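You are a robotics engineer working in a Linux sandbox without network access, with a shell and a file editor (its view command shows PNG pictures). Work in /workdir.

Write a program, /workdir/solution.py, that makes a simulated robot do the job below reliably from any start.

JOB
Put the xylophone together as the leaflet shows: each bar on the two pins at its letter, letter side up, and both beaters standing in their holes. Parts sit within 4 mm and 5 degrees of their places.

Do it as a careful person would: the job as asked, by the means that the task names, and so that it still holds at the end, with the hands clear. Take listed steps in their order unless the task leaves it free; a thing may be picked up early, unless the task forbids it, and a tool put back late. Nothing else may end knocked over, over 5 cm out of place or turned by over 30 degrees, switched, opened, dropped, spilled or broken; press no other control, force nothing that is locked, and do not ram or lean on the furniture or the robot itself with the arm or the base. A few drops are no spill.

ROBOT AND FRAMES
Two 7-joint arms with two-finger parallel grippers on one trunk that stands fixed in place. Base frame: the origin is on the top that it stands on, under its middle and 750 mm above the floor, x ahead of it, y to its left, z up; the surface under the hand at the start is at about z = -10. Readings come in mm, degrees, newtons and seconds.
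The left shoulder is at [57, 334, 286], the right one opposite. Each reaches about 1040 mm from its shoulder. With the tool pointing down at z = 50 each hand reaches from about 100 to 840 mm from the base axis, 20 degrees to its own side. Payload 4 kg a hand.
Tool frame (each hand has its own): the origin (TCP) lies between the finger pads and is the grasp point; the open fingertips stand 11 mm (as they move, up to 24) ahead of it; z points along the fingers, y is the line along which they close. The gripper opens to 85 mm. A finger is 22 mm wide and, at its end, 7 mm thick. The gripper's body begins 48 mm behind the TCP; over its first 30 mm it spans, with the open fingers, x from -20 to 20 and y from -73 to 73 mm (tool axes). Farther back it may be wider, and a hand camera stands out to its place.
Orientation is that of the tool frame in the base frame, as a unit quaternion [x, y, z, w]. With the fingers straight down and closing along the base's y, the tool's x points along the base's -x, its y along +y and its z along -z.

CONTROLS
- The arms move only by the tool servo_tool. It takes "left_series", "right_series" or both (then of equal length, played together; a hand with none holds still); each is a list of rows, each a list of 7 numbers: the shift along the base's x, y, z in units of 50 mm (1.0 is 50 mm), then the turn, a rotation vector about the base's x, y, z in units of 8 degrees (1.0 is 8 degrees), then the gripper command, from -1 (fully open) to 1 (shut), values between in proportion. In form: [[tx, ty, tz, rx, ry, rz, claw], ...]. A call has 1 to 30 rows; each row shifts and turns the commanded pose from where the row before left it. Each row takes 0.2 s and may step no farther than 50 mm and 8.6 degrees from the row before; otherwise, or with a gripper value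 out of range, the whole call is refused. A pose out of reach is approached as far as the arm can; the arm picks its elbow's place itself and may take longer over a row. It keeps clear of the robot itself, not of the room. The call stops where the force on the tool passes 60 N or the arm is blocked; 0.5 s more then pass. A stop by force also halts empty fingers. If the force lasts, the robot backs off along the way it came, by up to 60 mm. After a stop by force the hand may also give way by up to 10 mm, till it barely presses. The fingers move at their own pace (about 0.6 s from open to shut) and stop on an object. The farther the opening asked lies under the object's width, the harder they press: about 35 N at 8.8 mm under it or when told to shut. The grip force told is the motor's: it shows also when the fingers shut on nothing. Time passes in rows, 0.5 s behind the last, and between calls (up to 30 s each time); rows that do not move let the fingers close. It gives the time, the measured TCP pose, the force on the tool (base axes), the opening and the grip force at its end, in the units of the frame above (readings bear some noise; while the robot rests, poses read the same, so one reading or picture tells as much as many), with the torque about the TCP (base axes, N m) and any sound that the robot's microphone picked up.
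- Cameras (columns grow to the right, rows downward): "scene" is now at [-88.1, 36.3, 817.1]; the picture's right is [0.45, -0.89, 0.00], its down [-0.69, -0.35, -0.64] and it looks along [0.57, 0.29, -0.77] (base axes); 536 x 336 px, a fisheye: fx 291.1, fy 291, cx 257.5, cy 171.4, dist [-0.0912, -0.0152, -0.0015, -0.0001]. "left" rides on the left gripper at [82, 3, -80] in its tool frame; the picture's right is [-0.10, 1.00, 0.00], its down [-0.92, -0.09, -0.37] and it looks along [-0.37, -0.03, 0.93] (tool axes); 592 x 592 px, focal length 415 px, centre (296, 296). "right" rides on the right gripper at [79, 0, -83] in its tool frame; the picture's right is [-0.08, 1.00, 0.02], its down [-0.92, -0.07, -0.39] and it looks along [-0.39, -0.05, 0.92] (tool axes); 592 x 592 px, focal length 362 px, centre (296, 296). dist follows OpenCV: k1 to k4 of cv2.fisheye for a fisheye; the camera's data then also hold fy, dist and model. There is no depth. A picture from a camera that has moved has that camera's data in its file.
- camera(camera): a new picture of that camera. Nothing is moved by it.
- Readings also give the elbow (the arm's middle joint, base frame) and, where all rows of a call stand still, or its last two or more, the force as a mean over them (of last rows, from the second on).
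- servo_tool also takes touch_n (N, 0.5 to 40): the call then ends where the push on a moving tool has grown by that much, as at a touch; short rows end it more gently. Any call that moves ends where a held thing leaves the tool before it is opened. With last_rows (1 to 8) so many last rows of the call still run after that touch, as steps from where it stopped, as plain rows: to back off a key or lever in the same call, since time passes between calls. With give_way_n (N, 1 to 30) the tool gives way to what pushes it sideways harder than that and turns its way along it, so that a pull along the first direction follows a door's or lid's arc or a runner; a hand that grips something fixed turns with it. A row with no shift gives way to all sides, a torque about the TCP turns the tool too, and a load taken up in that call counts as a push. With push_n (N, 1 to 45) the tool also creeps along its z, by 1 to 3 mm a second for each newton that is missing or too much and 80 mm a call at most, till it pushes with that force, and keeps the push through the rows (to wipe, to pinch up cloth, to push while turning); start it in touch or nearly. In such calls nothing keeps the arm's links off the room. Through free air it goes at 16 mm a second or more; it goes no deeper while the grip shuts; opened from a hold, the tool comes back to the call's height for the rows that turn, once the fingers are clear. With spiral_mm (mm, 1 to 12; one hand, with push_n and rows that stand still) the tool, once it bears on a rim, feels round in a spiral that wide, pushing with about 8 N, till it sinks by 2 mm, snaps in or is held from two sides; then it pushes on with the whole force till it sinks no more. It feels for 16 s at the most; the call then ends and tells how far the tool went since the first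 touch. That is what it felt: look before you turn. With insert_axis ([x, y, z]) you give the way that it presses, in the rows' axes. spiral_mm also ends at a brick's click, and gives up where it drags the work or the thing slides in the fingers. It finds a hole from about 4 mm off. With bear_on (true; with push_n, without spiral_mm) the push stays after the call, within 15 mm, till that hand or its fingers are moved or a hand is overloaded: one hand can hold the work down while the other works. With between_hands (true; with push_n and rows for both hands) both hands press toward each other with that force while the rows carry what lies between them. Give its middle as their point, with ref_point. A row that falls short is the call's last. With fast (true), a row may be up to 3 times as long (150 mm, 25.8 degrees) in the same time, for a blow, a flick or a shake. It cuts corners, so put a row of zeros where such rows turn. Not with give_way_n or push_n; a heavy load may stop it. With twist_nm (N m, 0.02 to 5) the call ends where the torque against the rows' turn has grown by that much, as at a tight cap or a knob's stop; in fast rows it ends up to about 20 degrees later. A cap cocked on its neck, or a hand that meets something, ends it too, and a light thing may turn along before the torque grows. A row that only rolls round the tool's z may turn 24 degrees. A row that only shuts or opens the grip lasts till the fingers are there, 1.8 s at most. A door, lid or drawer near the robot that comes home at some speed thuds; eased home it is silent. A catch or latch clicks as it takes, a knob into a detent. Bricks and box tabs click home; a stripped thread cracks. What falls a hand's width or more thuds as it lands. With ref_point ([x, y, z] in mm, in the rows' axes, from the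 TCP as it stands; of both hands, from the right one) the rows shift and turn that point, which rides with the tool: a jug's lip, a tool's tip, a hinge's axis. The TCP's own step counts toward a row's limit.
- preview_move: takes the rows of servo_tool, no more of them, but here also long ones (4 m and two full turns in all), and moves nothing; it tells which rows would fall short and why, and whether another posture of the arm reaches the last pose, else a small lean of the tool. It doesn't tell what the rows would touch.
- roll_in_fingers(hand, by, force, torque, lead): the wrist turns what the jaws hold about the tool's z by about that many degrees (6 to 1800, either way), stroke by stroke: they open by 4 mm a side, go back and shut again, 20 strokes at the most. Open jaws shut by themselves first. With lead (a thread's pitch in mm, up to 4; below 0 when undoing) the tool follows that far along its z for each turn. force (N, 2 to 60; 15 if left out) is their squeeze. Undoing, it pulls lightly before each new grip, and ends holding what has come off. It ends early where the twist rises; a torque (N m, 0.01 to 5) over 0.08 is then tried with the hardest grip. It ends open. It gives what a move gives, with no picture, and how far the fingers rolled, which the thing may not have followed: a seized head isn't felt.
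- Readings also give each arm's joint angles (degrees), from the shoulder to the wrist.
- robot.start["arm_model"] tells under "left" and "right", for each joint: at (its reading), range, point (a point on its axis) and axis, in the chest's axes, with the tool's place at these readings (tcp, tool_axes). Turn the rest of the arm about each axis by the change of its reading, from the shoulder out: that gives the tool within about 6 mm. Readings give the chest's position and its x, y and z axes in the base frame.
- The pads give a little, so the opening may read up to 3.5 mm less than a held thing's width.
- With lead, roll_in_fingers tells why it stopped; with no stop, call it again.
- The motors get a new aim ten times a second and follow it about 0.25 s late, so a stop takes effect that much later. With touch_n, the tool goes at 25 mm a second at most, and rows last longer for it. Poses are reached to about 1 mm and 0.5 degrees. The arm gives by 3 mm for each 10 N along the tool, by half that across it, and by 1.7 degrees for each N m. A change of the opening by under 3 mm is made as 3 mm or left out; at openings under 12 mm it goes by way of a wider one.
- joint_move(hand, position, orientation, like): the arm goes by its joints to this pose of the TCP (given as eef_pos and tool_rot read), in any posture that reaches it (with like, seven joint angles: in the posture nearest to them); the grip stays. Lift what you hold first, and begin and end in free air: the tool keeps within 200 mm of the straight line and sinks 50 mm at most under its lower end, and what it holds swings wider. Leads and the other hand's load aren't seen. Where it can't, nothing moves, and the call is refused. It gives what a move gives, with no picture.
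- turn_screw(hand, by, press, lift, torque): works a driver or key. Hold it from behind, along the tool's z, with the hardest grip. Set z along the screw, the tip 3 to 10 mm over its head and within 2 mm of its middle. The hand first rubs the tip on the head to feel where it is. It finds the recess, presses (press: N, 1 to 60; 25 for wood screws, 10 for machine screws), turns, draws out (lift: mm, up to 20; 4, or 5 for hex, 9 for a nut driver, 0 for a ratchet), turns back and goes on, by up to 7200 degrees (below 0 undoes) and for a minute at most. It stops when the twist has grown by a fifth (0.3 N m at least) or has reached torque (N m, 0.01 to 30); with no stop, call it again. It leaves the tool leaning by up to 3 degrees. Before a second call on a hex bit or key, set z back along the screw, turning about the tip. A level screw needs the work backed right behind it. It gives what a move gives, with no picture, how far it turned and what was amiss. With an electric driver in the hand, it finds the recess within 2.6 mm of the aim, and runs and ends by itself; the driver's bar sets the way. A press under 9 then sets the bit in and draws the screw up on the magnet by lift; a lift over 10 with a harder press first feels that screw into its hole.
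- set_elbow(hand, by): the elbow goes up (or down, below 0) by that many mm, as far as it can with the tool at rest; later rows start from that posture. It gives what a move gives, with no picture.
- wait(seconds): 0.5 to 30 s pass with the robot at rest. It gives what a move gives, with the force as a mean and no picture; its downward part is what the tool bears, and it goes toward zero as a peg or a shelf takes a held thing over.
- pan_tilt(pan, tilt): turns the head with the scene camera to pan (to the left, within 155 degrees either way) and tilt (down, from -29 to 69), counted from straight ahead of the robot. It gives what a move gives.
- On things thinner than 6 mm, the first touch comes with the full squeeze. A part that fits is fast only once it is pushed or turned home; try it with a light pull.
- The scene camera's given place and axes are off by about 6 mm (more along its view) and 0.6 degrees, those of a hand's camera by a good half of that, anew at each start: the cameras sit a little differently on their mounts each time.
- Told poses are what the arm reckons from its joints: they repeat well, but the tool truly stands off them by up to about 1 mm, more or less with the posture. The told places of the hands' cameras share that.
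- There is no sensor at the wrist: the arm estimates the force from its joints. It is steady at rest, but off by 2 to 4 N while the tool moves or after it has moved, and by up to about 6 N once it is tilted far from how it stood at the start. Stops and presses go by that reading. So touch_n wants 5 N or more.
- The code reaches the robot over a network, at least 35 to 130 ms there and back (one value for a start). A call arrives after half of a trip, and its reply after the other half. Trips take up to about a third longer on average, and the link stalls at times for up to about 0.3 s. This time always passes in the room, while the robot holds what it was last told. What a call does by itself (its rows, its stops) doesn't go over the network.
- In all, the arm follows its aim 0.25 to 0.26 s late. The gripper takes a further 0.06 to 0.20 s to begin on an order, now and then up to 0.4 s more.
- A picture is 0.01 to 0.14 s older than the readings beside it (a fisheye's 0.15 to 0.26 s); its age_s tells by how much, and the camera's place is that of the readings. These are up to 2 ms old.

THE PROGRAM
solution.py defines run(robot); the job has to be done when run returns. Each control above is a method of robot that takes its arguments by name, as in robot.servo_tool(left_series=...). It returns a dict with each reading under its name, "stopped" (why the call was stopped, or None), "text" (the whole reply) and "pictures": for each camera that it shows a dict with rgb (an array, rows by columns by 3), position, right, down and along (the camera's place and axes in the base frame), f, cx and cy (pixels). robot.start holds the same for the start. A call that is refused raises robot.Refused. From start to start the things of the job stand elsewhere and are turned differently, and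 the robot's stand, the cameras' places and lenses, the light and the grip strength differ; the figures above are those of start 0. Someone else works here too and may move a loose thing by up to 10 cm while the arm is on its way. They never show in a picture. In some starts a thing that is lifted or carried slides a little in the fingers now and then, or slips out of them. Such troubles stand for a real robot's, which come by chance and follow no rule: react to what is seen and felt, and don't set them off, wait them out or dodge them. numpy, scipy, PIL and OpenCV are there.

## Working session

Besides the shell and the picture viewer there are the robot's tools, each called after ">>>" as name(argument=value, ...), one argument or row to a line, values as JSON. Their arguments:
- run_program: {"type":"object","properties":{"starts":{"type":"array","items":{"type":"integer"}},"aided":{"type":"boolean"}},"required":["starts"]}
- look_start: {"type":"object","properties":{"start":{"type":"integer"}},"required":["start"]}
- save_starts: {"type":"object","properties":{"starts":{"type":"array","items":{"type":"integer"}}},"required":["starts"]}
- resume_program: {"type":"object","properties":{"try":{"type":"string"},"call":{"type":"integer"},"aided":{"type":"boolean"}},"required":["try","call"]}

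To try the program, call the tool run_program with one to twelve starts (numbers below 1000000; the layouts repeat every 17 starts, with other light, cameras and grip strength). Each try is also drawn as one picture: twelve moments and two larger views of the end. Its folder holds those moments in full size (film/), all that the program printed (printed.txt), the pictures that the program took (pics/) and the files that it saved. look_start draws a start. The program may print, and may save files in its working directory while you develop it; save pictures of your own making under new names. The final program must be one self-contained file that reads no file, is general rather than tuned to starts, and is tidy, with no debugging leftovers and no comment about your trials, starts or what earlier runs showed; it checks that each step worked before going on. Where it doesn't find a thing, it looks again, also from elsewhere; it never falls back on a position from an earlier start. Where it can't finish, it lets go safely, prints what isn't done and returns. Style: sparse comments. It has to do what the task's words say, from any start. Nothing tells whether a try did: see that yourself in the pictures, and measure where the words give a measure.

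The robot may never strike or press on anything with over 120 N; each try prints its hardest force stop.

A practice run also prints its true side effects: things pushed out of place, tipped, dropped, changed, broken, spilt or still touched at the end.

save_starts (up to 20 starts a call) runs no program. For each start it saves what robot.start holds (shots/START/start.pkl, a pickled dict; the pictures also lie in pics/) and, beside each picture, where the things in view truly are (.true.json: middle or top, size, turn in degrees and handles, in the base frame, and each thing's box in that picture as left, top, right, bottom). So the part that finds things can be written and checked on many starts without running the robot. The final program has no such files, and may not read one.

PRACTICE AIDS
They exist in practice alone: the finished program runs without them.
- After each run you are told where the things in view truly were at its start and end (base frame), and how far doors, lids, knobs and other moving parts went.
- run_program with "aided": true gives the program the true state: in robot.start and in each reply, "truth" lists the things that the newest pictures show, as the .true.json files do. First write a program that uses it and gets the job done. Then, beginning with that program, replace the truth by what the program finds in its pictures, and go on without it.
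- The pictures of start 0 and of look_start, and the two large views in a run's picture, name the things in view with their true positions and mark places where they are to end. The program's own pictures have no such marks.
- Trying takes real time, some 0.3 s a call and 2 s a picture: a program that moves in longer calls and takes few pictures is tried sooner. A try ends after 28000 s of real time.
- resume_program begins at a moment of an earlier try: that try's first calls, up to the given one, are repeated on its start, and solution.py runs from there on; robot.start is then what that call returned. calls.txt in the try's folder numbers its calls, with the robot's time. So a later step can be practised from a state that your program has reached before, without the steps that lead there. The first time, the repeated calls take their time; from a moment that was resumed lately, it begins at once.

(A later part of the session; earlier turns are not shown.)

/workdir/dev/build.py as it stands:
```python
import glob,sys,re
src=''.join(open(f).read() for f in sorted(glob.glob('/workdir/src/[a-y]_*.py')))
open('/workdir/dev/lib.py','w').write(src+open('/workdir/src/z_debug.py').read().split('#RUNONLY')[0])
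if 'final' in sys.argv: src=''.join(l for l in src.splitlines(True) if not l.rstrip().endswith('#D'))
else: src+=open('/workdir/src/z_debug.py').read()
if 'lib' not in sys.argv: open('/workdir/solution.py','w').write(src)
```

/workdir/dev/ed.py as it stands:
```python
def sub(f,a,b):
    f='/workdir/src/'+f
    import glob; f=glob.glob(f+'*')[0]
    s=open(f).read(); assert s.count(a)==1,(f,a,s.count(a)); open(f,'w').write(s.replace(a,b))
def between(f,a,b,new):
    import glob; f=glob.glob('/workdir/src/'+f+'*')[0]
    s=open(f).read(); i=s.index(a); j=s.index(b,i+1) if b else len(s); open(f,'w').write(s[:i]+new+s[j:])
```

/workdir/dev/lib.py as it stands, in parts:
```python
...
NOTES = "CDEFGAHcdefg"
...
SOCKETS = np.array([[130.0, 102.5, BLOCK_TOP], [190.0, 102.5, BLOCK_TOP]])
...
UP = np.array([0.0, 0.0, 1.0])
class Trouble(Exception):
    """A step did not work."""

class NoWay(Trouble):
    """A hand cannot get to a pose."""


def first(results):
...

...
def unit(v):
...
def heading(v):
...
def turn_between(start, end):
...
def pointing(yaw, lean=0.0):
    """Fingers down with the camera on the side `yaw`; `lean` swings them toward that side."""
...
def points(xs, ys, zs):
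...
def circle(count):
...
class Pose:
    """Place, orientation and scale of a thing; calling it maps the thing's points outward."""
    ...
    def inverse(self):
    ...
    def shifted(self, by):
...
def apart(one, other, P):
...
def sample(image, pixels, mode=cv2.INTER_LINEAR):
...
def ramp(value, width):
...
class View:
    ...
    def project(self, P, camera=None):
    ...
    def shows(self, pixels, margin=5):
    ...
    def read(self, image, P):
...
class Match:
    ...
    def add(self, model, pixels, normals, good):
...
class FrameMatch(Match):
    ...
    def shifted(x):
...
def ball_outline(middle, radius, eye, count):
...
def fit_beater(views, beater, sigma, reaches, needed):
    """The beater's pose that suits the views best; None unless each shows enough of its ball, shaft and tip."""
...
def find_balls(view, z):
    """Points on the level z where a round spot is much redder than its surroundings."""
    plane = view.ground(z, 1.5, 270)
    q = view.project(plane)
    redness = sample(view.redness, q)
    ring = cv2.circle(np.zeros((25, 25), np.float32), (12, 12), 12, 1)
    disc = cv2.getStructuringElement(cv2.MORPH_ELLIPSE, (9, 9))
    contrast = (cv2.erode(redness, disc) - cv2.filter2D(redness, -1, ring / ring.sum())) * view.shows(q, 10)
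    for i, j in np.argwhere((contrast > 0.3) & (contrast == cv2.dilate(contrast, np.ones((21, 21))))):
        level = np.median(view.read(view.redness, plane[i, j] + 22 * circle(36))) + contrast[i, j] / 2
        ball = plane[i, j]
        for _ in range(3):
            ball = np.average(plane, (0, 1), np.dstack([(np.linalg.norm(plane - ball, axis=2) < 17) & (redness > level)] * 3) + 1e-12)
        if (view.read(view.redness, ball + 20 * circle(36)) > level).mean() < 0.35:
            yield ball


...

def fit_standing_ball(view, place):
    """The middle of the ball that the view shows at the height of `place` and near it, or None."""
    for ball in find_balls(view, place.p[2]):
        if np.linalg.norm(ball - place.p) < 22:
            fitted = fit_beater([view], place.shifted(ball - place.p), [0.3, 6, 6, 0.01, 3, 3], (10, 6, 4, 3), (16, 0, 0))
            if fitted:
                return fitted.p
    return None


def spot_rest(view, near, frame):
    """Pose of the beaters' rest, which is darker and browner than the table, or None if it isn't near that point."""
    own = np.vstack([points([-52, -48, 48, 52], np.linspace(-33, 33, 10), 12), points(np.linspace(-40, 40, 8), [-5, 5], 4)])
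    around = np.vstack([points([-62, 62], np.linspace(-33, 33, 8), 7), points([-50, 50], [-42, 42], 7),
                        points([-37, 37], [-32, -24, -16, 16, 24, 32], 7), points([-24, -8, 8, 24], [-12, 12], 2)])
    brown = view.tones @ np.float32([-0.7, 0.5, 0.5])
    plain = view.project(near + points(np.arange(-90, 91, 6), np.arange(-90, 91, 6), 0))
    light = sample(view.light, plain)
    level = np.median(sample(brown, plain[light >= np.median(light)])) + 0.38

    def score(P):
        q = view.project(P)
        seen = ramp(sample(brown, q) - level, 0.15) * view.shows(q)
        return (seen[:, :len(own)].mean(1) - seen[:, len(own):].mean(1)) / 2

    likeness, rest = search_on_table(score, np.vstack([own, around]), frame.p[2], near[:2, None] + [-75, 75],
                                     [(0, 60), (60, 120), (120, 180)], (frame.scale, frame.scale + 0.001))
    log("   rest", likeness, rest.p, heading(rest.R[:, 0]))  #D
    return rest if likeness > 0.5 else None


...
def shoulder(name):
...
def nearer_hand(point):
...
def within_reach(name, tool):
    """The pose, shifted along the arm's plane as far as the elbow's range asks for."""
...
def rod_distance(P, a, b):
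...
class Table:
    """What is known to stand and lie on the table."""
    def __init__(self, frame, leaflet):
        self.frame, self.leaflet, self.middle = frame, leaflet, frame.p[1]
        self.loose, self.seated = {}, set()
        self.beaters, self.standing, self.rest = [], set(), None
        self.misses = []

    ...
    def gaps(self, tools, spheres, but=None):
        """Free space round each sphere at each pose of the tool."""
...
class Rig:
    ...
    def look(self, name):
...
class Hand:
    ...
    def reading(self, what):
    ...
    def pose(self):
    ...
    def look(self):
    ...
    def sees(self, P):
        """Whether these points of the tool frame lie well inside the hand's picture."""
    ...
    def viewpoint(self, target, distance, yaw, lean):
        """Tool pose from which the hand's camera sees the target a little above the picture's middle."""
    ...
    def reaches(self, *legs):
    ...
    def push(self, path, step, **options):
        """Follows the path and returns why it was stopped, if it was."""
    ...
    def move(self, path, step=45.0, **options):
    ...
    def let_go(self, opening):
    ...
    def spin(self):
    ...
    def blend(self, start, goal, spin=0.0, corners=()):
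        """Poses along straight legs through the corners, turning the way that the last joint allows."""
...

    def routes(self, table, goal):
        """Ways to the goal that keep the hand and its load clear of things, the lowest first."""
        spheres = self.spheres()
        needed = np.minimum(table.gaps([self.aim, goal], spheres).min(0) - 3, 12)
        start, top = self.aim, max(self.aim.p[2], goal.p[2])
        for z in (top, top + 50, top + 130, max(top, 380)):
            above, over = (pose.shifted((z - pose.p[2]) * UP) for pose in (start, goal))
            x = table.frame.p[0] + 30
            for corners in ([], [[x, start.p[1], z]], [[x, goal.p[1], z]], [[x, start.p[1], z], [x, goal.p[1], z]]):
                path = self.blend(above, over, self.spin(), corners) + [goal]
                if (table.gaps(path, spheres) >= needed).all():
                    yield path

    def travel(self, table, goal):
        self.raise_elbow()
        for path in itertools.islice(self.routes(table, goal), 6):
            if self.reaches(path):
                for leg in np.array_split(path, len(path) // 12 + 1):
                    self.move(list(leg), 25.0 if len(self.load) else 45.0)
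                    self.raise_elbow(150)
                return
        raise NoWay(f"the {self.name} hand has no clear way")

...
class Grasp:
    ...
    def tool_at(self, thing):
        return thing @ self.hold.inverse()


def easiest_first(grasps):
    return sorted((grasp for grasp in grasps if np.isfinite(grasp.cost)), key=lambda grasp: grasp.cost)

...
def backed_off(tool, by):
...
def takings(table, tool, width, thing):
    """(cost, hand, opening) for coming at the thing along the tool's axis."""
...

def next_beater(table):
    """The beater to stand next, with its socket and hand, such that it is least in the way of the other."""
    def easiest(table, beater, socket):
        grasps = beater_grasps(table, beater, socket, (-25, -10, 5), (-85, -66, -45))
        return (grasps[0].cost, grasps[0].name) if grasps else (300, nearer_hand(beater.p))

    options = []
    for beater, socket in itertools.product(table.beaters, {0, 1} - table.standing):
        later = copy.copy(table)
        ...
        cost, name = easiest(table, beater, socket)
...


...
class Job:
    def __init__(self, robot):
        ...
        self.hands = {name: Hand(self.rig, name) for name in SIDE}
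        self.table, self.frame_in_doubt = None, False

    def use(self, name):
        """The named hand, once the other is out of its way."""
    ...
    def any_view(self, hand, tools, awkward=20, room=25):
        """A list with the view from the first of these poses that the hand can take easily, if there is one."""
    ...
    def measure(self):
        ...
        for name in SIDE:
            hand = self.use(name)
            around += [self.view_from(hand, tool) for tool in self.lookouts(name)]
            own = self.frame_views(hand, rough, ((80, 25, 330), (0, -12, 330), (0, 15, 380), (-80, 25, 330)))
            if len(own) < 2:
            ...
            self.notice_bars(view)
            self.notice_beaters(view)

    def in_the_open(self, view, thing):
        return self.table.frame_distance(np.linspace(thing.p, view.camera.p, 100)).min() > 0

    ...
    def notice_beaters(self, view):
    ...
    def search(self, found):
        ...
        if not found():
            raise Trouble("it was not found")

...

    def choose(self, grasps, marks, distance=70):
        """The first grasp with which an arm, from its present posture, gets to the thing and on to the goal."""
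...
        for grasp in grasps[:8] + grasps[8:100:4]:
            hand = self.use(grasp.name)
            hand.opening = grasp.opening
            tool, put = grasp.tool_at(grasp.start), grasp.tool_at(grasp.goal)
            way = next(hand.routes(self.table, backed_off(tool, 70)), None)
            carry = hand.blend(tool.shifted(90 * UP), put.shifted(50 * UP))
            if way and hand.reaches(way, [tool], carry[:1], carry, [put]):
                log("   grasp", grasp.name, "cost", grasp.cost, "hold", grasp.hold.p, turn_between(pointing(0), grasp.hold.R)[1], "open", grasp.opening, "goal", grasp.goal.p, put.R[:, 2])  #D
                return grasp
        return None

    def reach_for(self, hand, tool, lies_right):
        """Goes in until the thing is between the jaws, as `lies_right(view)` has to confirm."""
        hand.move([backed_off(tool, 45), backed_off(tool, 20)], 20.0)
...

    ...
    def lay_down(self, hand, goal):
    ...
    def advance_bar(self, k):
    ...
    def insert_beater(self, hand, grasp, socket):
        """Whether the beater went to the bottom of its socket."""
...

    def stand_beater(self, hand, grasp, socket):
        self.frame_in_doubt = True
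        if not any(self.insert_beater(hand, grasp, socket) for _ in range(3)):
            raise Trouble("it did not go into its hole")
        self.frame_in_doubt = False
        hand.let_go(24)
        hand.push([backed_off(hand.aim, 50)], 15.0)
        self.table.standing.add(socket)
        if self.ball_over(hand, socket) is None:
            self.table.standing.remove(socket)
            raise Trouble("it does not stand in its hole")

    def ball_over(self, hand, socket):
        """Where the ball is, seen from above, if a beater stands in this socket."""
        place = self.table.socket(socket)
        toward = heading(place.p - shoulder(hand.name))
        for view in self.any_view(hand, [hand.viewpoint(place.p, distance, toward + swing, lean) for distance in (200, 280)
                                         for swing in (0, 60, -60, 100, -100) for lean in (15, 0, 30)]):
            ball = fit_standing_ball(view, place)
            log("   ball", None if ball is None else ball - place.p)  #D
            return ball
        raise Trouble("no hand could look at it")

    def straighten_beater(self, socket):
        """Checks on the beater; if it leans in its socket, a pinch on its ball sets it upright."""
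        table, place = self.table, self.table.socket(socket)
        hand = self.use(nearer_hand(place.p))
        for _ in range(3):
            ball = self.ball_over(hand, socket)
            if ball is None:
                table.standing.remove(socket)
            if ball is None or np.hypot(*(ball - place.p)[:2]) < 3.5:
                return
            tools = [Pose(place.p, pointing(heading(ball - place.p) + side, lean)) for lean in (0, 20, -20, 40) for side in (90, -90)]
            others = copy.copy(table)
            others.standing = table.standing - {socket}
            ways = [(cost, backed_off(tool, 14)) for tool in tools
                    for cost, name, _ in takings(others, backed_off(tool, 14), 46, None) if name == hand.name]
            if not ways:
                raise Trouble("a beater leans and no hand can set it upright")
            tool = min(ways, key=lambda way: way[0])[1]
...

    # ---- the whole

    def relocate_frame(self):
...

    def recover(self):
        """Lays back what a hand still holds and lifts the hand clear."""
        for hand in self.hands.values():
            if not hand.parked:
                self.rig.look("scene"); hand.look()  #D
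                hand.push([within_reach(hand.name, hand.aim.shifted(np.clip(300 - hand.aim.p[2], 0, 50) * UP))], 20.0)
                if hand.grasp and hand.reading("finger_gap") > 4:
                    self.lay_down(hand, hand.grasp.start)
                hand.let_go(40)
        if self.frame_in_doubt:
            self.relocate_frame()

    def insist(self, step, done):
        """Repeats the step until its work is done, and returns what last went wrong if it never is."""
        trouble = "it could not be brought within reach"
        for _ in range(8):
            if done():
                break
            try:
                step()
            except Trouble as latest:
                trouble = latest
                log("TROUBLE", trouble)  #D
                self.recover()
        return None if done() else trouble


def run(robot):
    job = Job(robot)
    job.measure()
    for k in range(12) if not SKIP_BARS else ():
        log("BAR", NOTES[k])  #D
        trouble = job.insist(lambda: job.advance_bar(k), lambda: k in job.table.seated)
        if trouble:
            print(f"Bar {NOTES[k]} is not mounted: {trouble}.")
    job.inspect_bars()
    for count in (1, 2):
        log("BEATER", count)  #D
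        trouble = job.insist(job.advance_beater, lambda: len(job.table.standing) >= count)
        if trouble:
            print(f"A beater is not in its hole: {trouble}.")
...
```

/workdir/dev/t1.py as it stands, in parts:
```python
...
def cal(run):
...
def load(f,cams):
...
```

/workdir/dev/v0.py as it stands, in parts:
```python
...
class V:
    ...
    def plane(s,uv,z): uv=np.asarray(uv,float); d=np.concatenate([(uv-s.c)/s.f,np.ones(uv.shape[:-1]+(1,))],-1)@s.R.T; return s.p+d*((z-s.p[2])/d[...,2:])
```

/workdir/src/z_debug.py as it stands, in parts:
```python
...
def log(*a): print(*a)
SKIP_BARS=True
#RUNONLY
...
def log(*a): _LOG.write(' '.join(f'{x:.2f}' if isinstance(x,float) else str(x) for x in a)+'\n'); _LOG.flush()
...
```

```bash
cd /workdir && python3 - <<'E'
import sys; sys.path.insert(0,'dev')
from ed import *
between('e_',"def fit_standing_ball","def spot_rest",'''def fit_standing_ball(view, place):
    """The standing beater whose ball the view shows near that of `place`, or None."""
    rim, shifts = ball_outline(0 * UP, BALL_RADIUS, place.inverse()(view.camera.p), 24)[0], points(*[np.arange(-20, 21, 2)] * 2, 0)
    inner, outer = (view.read(view.redness, place(size * rim) + shifts[:, None]) for size in (0.75, 1.2))
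    score = ramp(inner - outer, 0.4).mean(1)
    guess = place.shifted(shifts[score.argmax()])
    return fit_beater([view], guess, [0.3, 6, 6, 0.01, 3, 3], (8, 6, 4, 3), (22, 0, 0)) if score.max() > 0.55 else None


''')
sub('e_',"        level = np.median(view.read(view.redness, plane[i, j] + 22 * circle(36))) + contrast[i, j] / 2\n        ball = plane[i, j]\n",
"        ball = plane[i, j]\n        level = np.median(view.read(view.redness, ball + 5 * circle(12))) - min(contrast[i, j] / 2, 0.35)\n")
between('g_',"    def routes(","    def travel",'''    def routes(self, table, start, goal, spin=0.0):
        """Ways to the goal that keep the hand and its load clear of things, the lowest first."""
        spheres, top, x = self.spheres(), max(start.p[2], goal.p[2]), table.frame.p[0] + 30
        needed = np.minimum(table.gaps([start, goal], spheres).min(0) - 3, 12)
        for z in (top, top + 50, top + 130, max(top, 380)):
            above, over = (pose.shifted((z - pose.p[2]) * UP) for pose in (start, goal))
            for corners in ([], [[x, start.p[1], z]], [[x, goal.p[1], z]], [[x, start.p[1], z], [x, goal.p[1], z]]):
                path = self.blend(above, over, spin, corners) + [goal]
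                if (table.gaps(path, spheres) >= needed).all():
                    yield path

''')
sub('g_',"self.routes(table, goal), 6)","self.routes(table, self.aim, goal, self.spin()), 6)")
between('i_',"    def choose(","    def reach_for",'''    def choose(self, grasps, marks, distance=70):
        """The first grasp that keeps the marks in sight and with which an arm gets to the thing and on to the goal."""
        grasps = [grasp for grasp in grasps if self.hands[grasp.name].sees(grasp.hold(marks) + distance * UP)]
        grasps.sort(key=lambda grasp: grasp.cost + 25 * sum(map(grasp.is_like, self.abandoned)))
        for grasp in grasps[:8] + grasps[8:100:4]:
            hand = self.use(grasp.name)
            hand.opening = grasp.opening
            tool, put = grasp.tool_at(grasp.start), grasp.tool_at(grasp.goal)
            way = first(hand.routes(self.table, hand.aim, backed_off(tool, 70), hand.spin()))
            carry = first(hand.routes(self.table, tool.shifted(30 * UP), put.shifted(50 * UP)))
            if way and carry and hand.reaches(way, [tool], carry[:1], carry, [put]):
                log("   grasp", grasp.name, "cost", grasp.cost, "hold", grasp.hold.p, turn_between(pointing(0), grasp.hold.R)[1], "open", grasp.opening, "goal", grasp.goal.p, put.R[:, 2])  #D
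                return grasp
        return None

''')
sub('h_','''        return thing @ self.hold.inverse()
''','''        return thing @ self.hold.inverse()

    def is_like(self, other):
        return self.name == other.name and apart(self.tool_at(self.goal), other.tool_at(other.goal), 100 * np.eye(3)) < 30
''')
sub('i_',"self.table, self.frame_in_doubt = None, False","self.table, self.frame_in_doubt, self.abandoned = None, False, []")
between('i_',"    def stand_beater","    # ---- the whole",'''    def stand_beater(self, hand, grasp, socket):
        self.frame_in_doubt = True
        if not any(self.insert_beater(hand, grasp, socket) for _ in range(3)):
            raise Trouble("it did not go into its hole")
        self.frame_in_doubt = False
        hand.let_go(24)
        hand.push([backed_off(hand.aim, 50)], 15.0)
        self.inspect_socket(hand, socket)
        if socket not in self.table.standing:
            raise Trouble("it does not stand in its hole")

    def inspect_socket(self, hand, socket):
        """Notes whether a beater stands in the socket, and returns how far its ball is from upright."""
        table, place = self.table, self.table.socket(socket)
        table.standing.add(socket)
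        backdrop, toward = table.frame(SOCKETS[socket] * [1, 1.5, 0]), heading(place.p - shoulder(hand.name))
        tools = [hand.viewpoint(place.p, distance, toward + swing, lean)
                 for distance in (200, 280) for swing in (0, 45, -45, 90, -90) for lean in (0, 15, 30, 45)]
        tools.sort(key=lambda tool: rod_distance(place.p, backdrop, tool(hand.eye.camera.p)))
        for view in (view for skip in range(3) for view in self.any_view(hand, tools[skip::3])):
            beater = fit_standing_ball(view, place)
            log("   ball", beater and beater.p - place.p)  #D
            if beater:
                return (beater.p - place.p) * [1, 1, 0]
        table.standing.remove(socket)
        return 0 * UP

    def straighten_beater(self, socket):
        """If the beater leans in its socket, an open finger eases its ball back over the middle."""
        table, place = self.table, self.table.socket(socket)
        hand = self.use(nearer_hand(place.p))
        offset = self.inspect_socket(hand, socket)
        if np.linalg.norm(offset) < 4.5:
            table.upright |= table.standing & {socket}
            return
        tool = easing(table, hand.name, socket, offset)
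        hand.opening = 2 * BALL_RADIUS * place.scale + 7
        hand.travel(table, backed_off(tool, 50))
        hand.move([tool], 8.0)
        hand.move([tool.shifted(-offset - 3 * unit(offset))] * 3, 1.0)
        hand.move([backed_off(tool.shifted(-offset), 50)], 5.0)

''')
sub('h_','''def next_beater(''','''def easing(table, name, socket, offset):
    """The tool's pose round a leaning beater's ball, with the jaws in line with its `offset`."""
    others, ball = copy.copy(table), table.socket(socket).p + offset
    others.standing = table.standing - {socket}
    tools = [backed_off(Pose(ball, pointing(heading(offset) + side, lean)), 14) for lean in (0, 20, -20, 40) for side in (90, -90)]
    ways = [(cost + 100 * tool.R[2, 2], tool) for tool in tools
            for cost, hand, _ in takings(others, tool, 2 * BALL_RADIUS, None) if hand == name]
    if not ways:
        raise Trouble("no hand gets at its ball")
    return min(ways, key=lambda way: way[0])[1]


def next_beater(''')
sub('f_',"self.beaters, self.standing, self.rest = [], set(), None","self.beaters, self.standing, self.upright, self.rest = [], set(), set(), None")
between('i_',"    def recover(",None,'''    def recover(self):
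        """Lays back what a hand still holds and lifts the hand clear."""
        for hand in self.hands.values():
            if not hand.parked:
                self.rig.look("scene"); hand.look()  #D
                hand.push([within_reach(hand.name, hand.aim.shifted(np.clip(300 - hand.aim.p[2], 0, 50) * UP))], 20.0)
                if hand.grasp and hand.reading("finger_gap") > 4:
                    self.abandoned.append(hand.grasp)
                    self.lay_down(hand, hand.grasp.start)
                hand.let_go(40)
        if self.frame_in_doubt:
            self.relocate_frame()

    def insist(self, what, step, done, attempts=8):
        """Repeats the step until its work is done, and notes what last went wrong."""
        self.troubles.setdefault(what, "it is not in its place")
        for _ in range(attempts):
            if done():
                return
            try:
                if self.unsettled:
                    self.recover()
                self.unsettled = False
                step()
            except Trouble as trouble:
                log("TROUBLE", trouble)  #D
                self.troubles[what], self.unsettled = trouble, True
                if isinstance(trouble, NotFound):
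                    return

    def assemble(self):
        table = self.table
        for k in range(12) if not SKIP_BARS else ():
            log("BAR", NOTES[k])  #D
            self.insist(f"bar {NOTES[k]}", lambda: self.advance_bar(k), lambda: k in table.seated)
        for count in (1, 2):
            log("BEATER", count)  #D
            self.insist("beater", self.advance_beater, lambda: len(table.standing) >= count)
        self.insist("bars", self.inspect_bars, lambda: False, 1)
        for socket in (0, 1):
            log("BEATER UP", socket)  #D
            table.standing.add(socket)
            self.insist("beater", lambda: self.straighten_beater(socket), lambda: socket not in table.standing - table.upright)

    def undone(self):
        if not self.measured:
            return ["frame"]
        return [f"bar {NOTES[k]}" for k in range(12) if k not in self.table.seated] + ["beater"] * (2 - len(self.table.upright))

    def clear_hands(self):
        self.insist("hands", lambda: self.use(None), lambda: all(hand.parked for hand in self.hands.values()), 3)


def run(robot):
    job = Job(robot)
    job.insist("frame", job.measure, lambda: job.measured, 3)
    for _ in range(2):
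        if job.measured and job.undone():
            job.assemble()
    job.clear_hands()
    for what in job.undone():
        print(f"Not done: {what} ({job.troubles[what]}).")
''')
sub('i_',"        self.table, self.frame_in_doubt, self.abandoned = None, False, []\n","        self.table, self.abandoned, self.troubles = None, [], {}\n        self.measured = self.frame_in_doubt = self.unsettled = False\n")
sub('i_','''            self.notice_beaters(view)

    def in_the_open''','''            self.notice_beaters(view)
        self.measured = True

    def in_the_open''')
sub('i_','raise Trouble("it was not found")','raise NotFound("it was not found")')
sub('a_','''class NoWay(''','''class NotFound(Trouble):
    """A thing is nowhere to be seen."""


class NoWay(''')
sub('i_',"            hand = self.use(name)\n            around +=","            hand = self.use(name)\n            hand.opening = 85.0\n            around +=")
E
sed -i 's/^SKIP_BARS=True/SKIP_BARS=False/' src/z_debug.py; python3 dev/build.py; (python3 dev/t7.py shots;  python3 dev/t7.py) | awk '{n+=$2} /FALSE/{print} END{print n}'; python3 - <<'E'
import sys; sys.path.insert(0,'dev')
from t1 import *
run='runs/016_start1'; F,cams,Lf=cal(run); v=load(run+'/v059.pkl',cams); T=Table(F,Lf)
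for i in (0,1): b=fit_standing_ball(v,T.socket(i)); print(b and b.p-T.socket(i).p)
print(easing(T,'right',0,np.array([5,5,0.])).p)
# railing: triangulate the light gaps
for s in (10,13,0,1,11):
    run=f'runs/013_start{s}'; F,cams,Lf=cal(run); vs=[load(f'{run}/v00{i}.pkl',cams) for i in (8,9)]; best=[]
    for d in range(590,1000,5):
        P=points(np.arange(200,800,3),F.p[1]-d,np.arange(-700,100,10)); q=[v.project(P) for v in vs]; ok=vs[0].shows(q[0])&vs[1].shows(q[1])
        for v in vs: ok&=((P[:,1]-v.camera.p[1])*(v.camera.p[2]+10)/(v.camera.p[2]-P[:,2])+v.camera.p[1]<F.p[1]-640)
        if ok.sum()>200: best.append((round(float(np.corrcoef(*[sample(v.light,x[ok]) for v,x in zip(vs,q)])[0,1]),2),d))
    print(s,max(best),round(Lf.p[1]-F.p[1]))
E
```

```text
77
   beater fit [ 0.03  2.11  0.07 -0.    0.3   0.05] [30 39  0]
[-11.89  13.88   0.03]
   beater fit [-0.01 -2.1   0.98 -0.    0.5  -1.28] [26 28  6]
[ 6.   -4.83 -0.01]
[ 362.68 -130.57  208.44]
10 (0.74, 720) 34
13 (0.9, 745) -41
0 (0.82, 735) 11
1 (0.76, 755) -65
11 (0.88, 725) 65
```

```bash
cd /workdir && wc -l src/*.py && cat src/a_head.py src/f_room.py src/g_hand.py
```

```text
  137 src/a_head.py
  124 src/b_view.py
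  164 src/c_frame.py
  138 src/d_bars.py
  151 src/e_beaters.py
  124 src/f_room.py
  179 src/g_hand.py
  197 src/h_plan.py
  498 src/i_job.py
   19 src/z_debug.py
 1731 total
"""Puts the xylophone together in the leaflet's order: the bars from C to g, then the beaters."""
import copy
import itertools
from contextlib import suppress

import cv2
import numpy as np
from scipy.optimize import differential_evolution
from scipy.spatial.transform import Rotation

# The kit at its nominal size, in mm; its actual scale is measured. The frame's x runs from C to g,
# its y from the letters to the beater block, and its z up from the table.
NOTES = "CDEFGAHcdefg"
BAR_LENGTH = 204.0 - 8.0 * np.arange(12)
HOLE_OFFSET = 0.276 * BAR_LENGTH
BAR_WIDTH, BAR_HEIGHT, HOLE_RADIUS = 25.0, 14.0, 3.5
SLOT_X, SLOT_Y = 34.0 * (np.arange(12) - 5.5), 8.5
BOARD_X, BOARD_Y, BOARD_TOP = 220.5, 118.0, 16.0
RAIL_FOOT, RAIL_CROWN, RAIL_TOP = 9.2, 8.0, 38.3
PIN_RADIUS, PIN_TOP, SEAT = 2.25, 69.0, 42.0
BLOCK_X, BLOCK_Y, BLOCK_TOP = (104.7, 215.3), (89.4, 115.6), 52.4
SOCKETS = np.array([[130.0, 102.5, BLOCK_TOP], [190.0, 102.5, BLOCK_TOP]])
LETTERS = np.c_[SLOT_X + [-0.7, -0.3, -0.4, -0.7, -0.5, 0.1, -0.2, -0.6, 0.3, -0.5, -0.4, -0.4],
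                -107.4 + np.array([0, 0, -0.2, 0.8, -0.3, -1.7, 0, -2.6, -1.1, -2.5, 0.3, 0.3]),
                np.full(12, BOARD_TOP)]
BALL_RADIUS, SHAFT_RADIUS, SHAFT_LENGTH, SOCKET_RADIUS, SOCKET_DEPTH = 12.0, 5.0, 162.0, 6.0, 30.0
REST_BOXES = (([-55, -36, 0], [-45, 36, 21]), ([45, -36, 0], [55, 36, 21]), ([-50, -8, 0], [50, 8, 4]))
LEAFLET_WIDTH, LEAFLET_HEIGHT, LEAFLET_DEPTH, LEAFLET_SLOPE = 419.0, 264.0, 192.0, 0.58
TABLE_HALF, TABLE_DEPTH, RAILING_TOP = 650.0, 740.0, 220.0

SIDE = {"left": 1, "right": -1}
UPPER_ARM, FOREARM, WRIST_TO_TCP, FINGERTIP = 420.8, 314.4, 309.5, 24.0
UP = np.array([0.0, 0.0, 1.0])


class Trouble(Exception):
    """A step did not work."""


class NotFound(Trouble):
    """A thing is nowhere to be seen."""


class NoWay(Trouble):
    """A hand cannot get to a pose."""


def first(results):
    return next(filter(None, results), None)


# ---------------------------------------------------------------- geometry

def unit(v):
    return v / np.maximum(np.linalg.norm(v, axis=-1, keepdims=True), 1e-9)


def wrap(angle):
    return (angle + 180) % 360 - 180


def heading(v):
    return np.degrees(np.arctan2(v[1], v[0]))


def turn(rotvec):
    return Rotation.from_rotvec(rotvec, degrees=True).as_matrix()


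def turn_between(start, end):
    return Rotation.from_matrix(end @ start.T).as_rotvec(degrees=True)


def pointing(yaw, lean=0.0):
    """Fingers down with the camera on the side `yaw`; `lean` swings them toward that side."""
    return Rotation.from_euler("ZYX", [yaw, -lean, 180], degrees=True).as_matrix()


def tilt_and_yaw(R):
    """The turn about a level axis and the yaw for which R is turn(tilt) @ pointing(yaw)."""
    tilt = unit(np.cross(R[:, 2], UP)) * np.degrees(np.arccos(np.clip(-R[2, 2], -1, 1)))
    return tilt, heading(turn(-tilt) @ R[:, 0])


def lattice(xs, ys, zs):
    return np.stack(np.meshgrid(xs, ys, zs, indexing="ij"), -1).astype(float)


def points(xs, ys, zs):
    return lattice(xs, ys, zs).reshape(-1, 3)


def circle(count):
    angle = np.linspace(0, 2 * np.pi, count, endpoint=False)
    return np.c_[np.cos(angle), np.sin(angle), np.zeros(count)]


def box_distance(P, low, high):
    beyond = np.maximum(np.array(low) - P, P - np.array(high))
    return np.linalg.norm(np.maximum(beyond, 0), axis=-1) + np.minimum(beyond.max(-1), 0)


class Pose:
    """Place, orientation and scale of a thing; calling it maps the thing's points outward."""

    def __init__(self, p, R, scale=1.0):
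        self.p, self.R, self.scale = np.array(p, float), R, scale

    def __call__(self, P):
        return self.scale * np.asarray(P, float) @ self.R.T + self.p

    def __matmul__(self, other):
        return Pose(self(other.p), self.R @ other.R, self.scale * other.scale)

    def inverse(self):
        return Pose(-self.p @ self.R / self.scale, self.R.T, 1 / self.scale)

    def shifted(self, by):
        return Pose(self.p + by, self.R, self.scale)

    def nudged(self, x):
        """Shifted by x[:3] and turned by x[3:6] in its own axes."""
        return Pose(self.p + self.R @ x[:3], self.R @ turn(x[3:6]), self.scale)


def apart(one, other, P):
    return np.linalg.norm(one(P) - other(P), axis=-1).max()


def robust_step(residuals, x, sigma, spread):
    """One Gauss-Newton step with a Cauchy loss and a prior of zero, give or take `sigma`."""
    r = residuals(x)
    J = np.stack([(residuals(x + 1e-4 * e) - r) / 1e-4 for e in np.eye(len(x))], 1)
    weight, prior = 1 / (1 + (r / spread) ** 2), (2 / np.asarray(sigma, float)) ** 2
    return x - np.linalg.solve(J.T @ (J * weight[:, None]) + np.diag(prior), J.T @ (r * weight) + prior * x)


# ---------------------------------------------------------------- reach and clearance

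def shoulder(name):
    return np.array([60.0, 330.0 * SIDE[name], 286.0])


def nearer_hand(point):
    return "left" if point[1] > 0 else "right"


def wrist_of(name, tool):
    return tool([0, 0, -WRIST_TO_TCP]) - shoulder(name)


def upright_joints(name, tool):
    """Joint angles that reach the pose with the elbow straight up, or None."""
    wrist = wrist_of(name, tool)
    span, out = np.linalg.norm(wrist), np.hypot(*wrist[:2])
    if not 252 < span < 728 or out < 170:
        return None
    elbow = np.degrees(np.arccos((span ** 2 - UPPER_ARM ** 2 - FOREARM ** 2) / (2 * UPPER_ARM * FOREARM)))
    lift = np.degrees(np.arctan2(out, wrist[2]) - np.arccos((span ** 2 + UPPER_ARM ** 2 - FOREARM ** 2) / (2 * span * UPPER_ARM)))
    rest = (turn(heading(wrist) * UP) @ turn([0, lift + elbow, 0])).T @ tool.R
    twist = wrap(2 * heading(rest[:, 2])) / 2
    rest = turn(-twist * UP) @ rest
    bend, spin = heading(rest[[2, 0], 2]), heading(-rest[1, [1, 0]])
    side = SIDE[name]
    return np.array([-side * heading(wrist), lift, 0, elbow, side * twist, bend, side * spin]) if abs(bend) < 112 else None


def strain(name, tool):
    """How awkward the pose is for the arm; infinite where it is out of reach."""
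    joints = upright_joints(name, tool)
    if joints is None:
        return np.inf
    excess = np.array([abs(joints[6]) - 120, joints[3] - 138, 35 - joints[3], abs(joints[4]) - 30,
                       15 - joints[5], joints[5] - 98])
    return np.maximum(excess, 0) @ [0.25, 1.5, 1.0, 0.2, 1.0, 1.0]


def within_reach(name, tool):
    """The pose, shifted along the arm's plane as far as the elbow's range asks for."""
    wrist = wrist_of(name, tool)
    out = np.hypot(*wrist[:2])
    nearest, farthest = (np.sqrt(max(span ** 2 - wrist[2] ** 2, 190 ** 2)) for span in (256, 726))
    return tool.shifted(unit(wrist * [1, 1, 0]) * (np.clip(out, nearest, farthest) - out))


def hand_spheres(opening):
    """The hand as rows of x, y, z and radius in tool axes; the first four are the fingertips."""
    half = opening / 2
    quarter = np.array([[7.5, half + 3.5, 20.5, 3.5], [4, half + 6.5, 8, 6], [5, half + 7, -8, 7],
                        [8, half + 22, -26, 11], [8, half / 2 + 41, -46, 13], [8, half / 4 + 51, -67, 15]])
    body = [[0, 0, -105, 42], [-42, 0, -98, 26], [86, 0, -98, 24], [58, 28, -152, 30], [58, -28, -152, 30],
            [0, 0, -155, 50], [0, 0, -205, 52], [0, 0, -255, 55], [0, 0, -310, 70]]
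    mirrored = quarter[:, None] * [[1, 1, 1, 1], [1, -1, 1, 1], [-1, 1, 1, 1], [-1, -1, 1, 1]]
    return np.vstack([mirrored.reshape(-1, 4), body])


def rod_distance(P, a, b):
    t = np.clip((P - a) @ (b - a) / ((b - a) @ (b - a)), 0, 1)
    return np.linalg.norm(P - a - t[..., None] * (b - a), axis=-1)


def bar_distance(P, bar, k):
    half = np.array([BAR_LENGTH[k], BAR_WIDTH, 0]) / 2
    return box_distance(bar.inverse()(P), -half - BAR_HEIGHT * UP, half) * bar.scale


class Table:
    """What is known to stand and lie on the table."""

    def __init__(self, frame, leaflet):
        self.frame, self.leaflet, self.middle = frame, leaflet, frame.p[1]
        self.loose, self.seated = {}, set()
        self.beaters, self.standing, self.upright, self.rest = [], set(), set(), None
        self.misses = []

    def forget(self, thing):
        self.loose = {k: bar for k, bar in self.loose.items() if bar is not thing}
        self.beaters = [beater for beater in self.beaters if beater is not thing]

    def slot(self, k, yaw=90):
        return self.frame @ Pose([SLOT_X[k], SLOT_Y, SEAT + BAR_HEIGHT], turn(yaw * UP))

    def socket(self, i):
        return self.frame @ Pose(SOCKETS[i] + (SHAFT_LENGTH - SOCKET_DEPTH) * UP, turn([0, -90, 0]))

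    def frame_distance(self, P):
        Q = self.frame.inverse()(P)
        off_rail = np.abs(Q[..., 1] - SLOT_Y) - HOLE_OFFSET[0] + 2.208 * (Q[..., 0] - SLOT_X[0]) / 34
        on_rail = np.stack([Q[..., 0], off_rail, Q[..., 2]], -1)
        parts = [box_distance(Q, [-BOARD_X - 1, -BOARD_Y - 1, 0], [BOARD_X + 1, BOARD_Y + 1, BOARD_TOP]),
                 box_distance(Q, [BLOCK_X[0], BLOCK_Y[0], 0], [BLOCK_X[1], BLOCK_Y[1], BLOCK_TOP]),
                 box_distance(on_rail, [-212, -RAIL_FOOT, 0], [212, RAIL_FOOT, SEAT])]
        on_rail[..., 0] -= SLOT_X[np.clip(np.round(Q[..., 0] / 34 + 5.5), 0, 11).astype(int)]
        parts.append(rod_distance(on_rail, 0 * UP, PIN_TOP * UP) - PIN_RADIUS)
        parts += [rod_distance(Q, SOCKETS[i], SOCKETS[i] + 135 * UP) - BALL_RADIUS - 4 for i in self.standing]
        return np.min(parts, 0) * self.frame.scale

    def distance(self, P, but=None):
        """From each point to the nearest thing, not counting the table top and the thing `but`."""
        Q = self.leaflet.inverse()(P)
        before_face = (Q[..., 2] * LEAFLET_SLOPE - Q[..., 1]) / np.hypot(1, LEAFLET_SLOPE)
        box = box_distance(Q, [-LEAFLET_WIDTH / 2, 0, 0], [LEAFLET_WIDTH / 2, LEAFLET_DEPTH, LEAFLET_HEIGHT])
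        parts = [self.frame_distance(P), np.maximum(before_face, box) * self.leaflet.scale - 12]
        parts += [TABLE_DEPTH - P[..., 0], np.maximum(TABLE_HALF - np.abs(P[..., 1] - self.middle), P[..., 2] - RAILING_TOP)]
        parts += [np.linalg.norm(P[..., :2] - post[:2], axis=-1) - 50 for post in (UP, *map(shoulder, SIDE))]
        parts += [bar_distance(P, self.slot(k), k) for k in self.seated]
        parts += [bar_distance(P, bar, k) for k, bar in self.loose.items() if bar is not but]
        if self.rest:
            parts += [box_distance(self.rest.inverse()(P), *box) * self.rest.scale - 2 for box in REST_BOXES]
        for beater in self.beaters:
            if beater is not but:
                parts.append(rod_distance(P, beater.p, beater([-SHAFT_LENGTH, 0, 0])) - SHAFT_RADIUS * beater.scale)
                parts.append(np.linalg.norm(P - beater.p, axis=-1) - BALL_RADIUS * beater.scale)
        return np.min(parts, 0)

    def gaps(self, tools, spheres, but=None):
        """Free space round each sphere at each pose of the tool."""
        P = np.array([tool(spheres[:, :3]) for tool in tools])
        return self.distance(P, but) - spheres[:, 3]


# ---------------------------------------------------------------- arms

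class Rig:
    """The robot with its latest readings."""

    def __init__(self, robot):
        self.robot, self.readings = robot, robot.start
        self.cameras = {name: Camera(name) for name in ("scene", *SIDE)}

    def call(self, control, **arguments):
        try:
            self.readings = getattr(self.robot, control)(**arguments)
        except self.robot.Refused as refusal:
            raise Trouble(f"{control} was refused: {refusal}") from refusal
        if (self.readings["stopped"] and "as was asked" not in self.readings["stopped"]) or "sound" in self.readings["text"]: log("   !!", self.readings["time"], self.readings["stopped"], [l for l in self.readings["text"].splitlines() if "sound" in l])  #D
        return self.readings["stopped"]

    def look(self, name):
        data = self.robot.camera(camera=name)["pictures"][name]
        keep(self, name, data)  #D
        return View(self.cameras[name], data)


class Hand:
    def __init__(self, rig, name):
        self.rig, self.name = rig, name
        self.aim, self.opening = self.pose(), 85.0
        self.grasp, self.load = None, np.zeros((0, 4))
        self.parked = False
        self.eye = View(rig.cameras[name], rig.robot.start["pictures"][name])
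        self.eye.camera = self.aim.inverse() @ self.eye.told

    def reading(self, what):
        return np.array(self.rig.readings[f"{self.name}_{what}"])

    def pose(self):
        return Pose(self.reading("eef_pos"), Rotation.from_quat(self.reading("tool_rot")).as_matrix())

    def look(self):
        return self.rig.look(self.name)

    def sees(self, P):
        """Whether these points of the tool frame lie well inside the hand's picture."""
        return self.eye.shows(self.eye.project(P), 28).all()

    def viewpoint(self, target, distance, yaw, lean):
        """Tool pose from which the hand's camera sees the target a little above the picture's middle."""
        R = pointing(yaw, lean)
        return Pose(target - R @ self.eye.camera([0, -0.12 * distance, distance]), R)

    def rows(self, path, step, swing=8.0):
        rows, claw = [], 1 - self.opening / 42.5
        for a, b in zip([self.aim] + path, path):
            shift, rotation = b.p - a.p, turn_between(a.R, b.R)
            count = int(max(np.linalg.norm(shift) / step, np.linalg.norm(rotation) / swing)) + 1
            rows += [np.r_[shift / 50 / count, rotation / 8 / count, claw].tolist()] * count
        return rows

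    def reaches(self, *legs):
        stride = sum(map(len, legs)) // (30 - len(legs)) + 1
        coarse = [pose for leg in legs for pose in leg[::-stride][::-1]]
        try:
            reply = self.rig.robot.preview_move(**{f"{self.name}_series": self.rows(coarse, np.inf, np.inf)})
        except self.rig.robot.Refused:
            return False
        if "fall short" in reply["text"]: log("   preview", len(coarse), reply["text"][22:130])  #D
        return "fall short" not in reply["text"]

    def push(self, path, step, **options):
        """Follows the path and returns why it was stopped, if it was."""
        rows, stopped, self.parked = self.rows(path, step), None, False
        while rows and not stopped:
            stopped = self.rig.call("servo_tool", **{f"{self.name}_series": rows[:30]}, **options)
            rows = rows[30:]
        # The joints stick a little, so the aim is a better guess of the commanded pose than one reading.
        goal, now = path[-1], self.pose()
        shift, rotation = now.p - goal.p, turn_between(goal.R, now.R)
        trust = 1.0 if stopped or np.linalg.norm(shift) > 1.8 or np.linalg.norm(rotation) > 0.9 else 0.3
        self.aim = Pose(goal.p + trust * shift, turn(trust * rotation) @ goal.R)
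        return stopped

    def move(self, path, step=45.0, **options):
        stopped = self.push(path, step, **options)
        if stopped:
            raise Trouble(stopped)
        if np.linalg.norm(self.aim.p - path[-1].p) > 5 or np.linalg.norm(turn_between(self.aim.R, path[-1].R)) > 3:
            log("   short", self.aim.p, path[-1].p, self.reading("joint angles"))  #D
            raise NoWay(f"the {self.name} hand fell short of its goal")

    def rise(self, by, step=25.0):
        self.move([within_reach(self.name, self.aim.shifted(by * UP))], step)

    def jaws(self, opening):
        self.opening = float(np.clip(opening, 0, 85))
        self.push([self.aim] * 2, 1.0)
        return float(self.reading("finger_gap"))

    def let_go(self, opening):
        self.jaws(opening)
        self.grasp, self.load = None, self.load[:0]

    def spin(self):
        joints = self.reading("joint angles")
        return joints[6] + joints[4] * np.cos(np.radians(joints[5]))

    def blend(self, start, goal, spin=0.0, corners=()):
        """Poses along straight legs through the corners, turning the way that the last joint allows."""
        here, there = (heading(wrist_of(self.name, pose)) for pose in (start, goal))
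        first = np.r_[(*tilt_and_yaw(turn(-here * UP) @ start.R), here)]
        last = np.r_[(*tilt_and_yaw(turn(-there * UP) @ goal.R), there)]
        first[3] = wrap(first[3] + SIDE[self.name] * spin) - SIDE[self.name] * spin
        stops = np.array([start.p, *corners, goal.p])
        way = np.r_[0, np.cumsum(np.linalg.norm(np.diff(stops, axis=0), axis=1) + 1e-6)]
        count = int(max(way[-1] / 40, np.linalg.norm([*(last - first)[:2], (last - first)[3:].sum()]) / 7)) + 1
        path = []
        for t in np.arange(count) / count:
            angles = first + t * (last - first)
            path.append(Pose([np.interp(t * way[-1], way, axis) for axis in stops.T],
                             turn(angles[4] * UP) @ turn(angles[:3]) @ pointing(angles[3])))
        return [within_reach(self.name, pose) for pose in path + [goal]]

    def spheres(self):
        return np.vstack([hand_spheres(max(self.opening, self.reading("finger_gap"))), self.load])

    def routes(self, table, start, goal, spin=0.0):
        """Ways to the goal that keep the hand and its load clear of things, the lowest first."""
        spheres, top, x = self.spheres(), max(start.p[2], goal.p[2]), table.frame.p[0] + 30
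        needed = np.minimum(table.gaps([start, goal], spheres).min(0) - 3, 12)
        for z in (top, top + 50, top + 130, max(top, 380)):
            above, over = (pose.shifted((z - pose.p[2]) * UP) for pose in (start, goal))
            for corners in ([], [[x, start.p[1], z]], [[x, goal.p[1], z]], [[x, start.p[1], z], [x, goal.p[1], z]]):
                path = self.blend(above, over, spin, corners) + [goal]
                if (table.gaps(path, spheres) >= needed).all():
                    yield path

    def travel(self, table, goal):
        self.raise_elbow()
        for path in itertools.islice(self.routes(table, self.aim, goal, self.spin()), 6):
            if self.reaches(path):
                for leg in np.array_split(path, len(path) // 12 + 1):
                    self.move(list(leg), 25.0 if len(self.load) else 45.0)
                    self.raise_elbow(150)
                return
        raise NoWay(f"the {self.name} hand has no clear way")

    def elbow_swing(self):
        sideways = unit(np.cross(UP, wrist_of(self.name, self.aim)))
        return abs((self.reading("elbow") - shoulder(self.name)) @ sideways)

    def raise_elbow(self, limit=80):
        if self.elbow_swing() > limit:
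            before = self.reading("joint angles")  #D
            self.rig.call("set_elbow", hand=self.name, by=200)
            log("   elbow", before, self.reading("joint angles"))  #D

    def withdraw(self, goal):
        high = within_reach(self.name, self.aim.shifted(max(0, 350 - self.aim.p[2]) * UP))
        if self.push([high], 45.0) or self.aim.p[2] < 300 or self.push(self.blend(self.aim, goal, self.spin()), 45.0):
            raise Trouble(f"the {self.name} hand could not withdraw")

    def unwind(self, limit=75):
        """Brings a wound-up arm back upright, with the tool in line with the forearm so that it swings little."""
        self.raise_elbow()
        if self.elbow_swing() > 2 * limit or np.abs(self.reading("joint angles")[[2, 4]]).max() > limit:
            log("   unwind", self.name, self.reading("joint angles"))  #D
            goal = Pose(shoulder(self.name) + [520, 0, 190], pointing(0, 58))
            self.withdraw(goal)
            self.rig.call("joint_move", hand=self.name, position=goal.p.tolist(), like=upright_joints(self.name, goal).tolist(),
                          orientation=Rotation.from_matrix(goal.R).as_quat().tolist())
            self.aim = self.pose()

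    def park(self):
        if not self.parked:
            azimuth = 55 * SIDE[self.name]
            self.unwind()
            self.withdraw(Pose(shoulder(self.name) + turn(azimuth * UP) @ [290, 0, 130], pointing(azimuth)))
            self.parked = True
```

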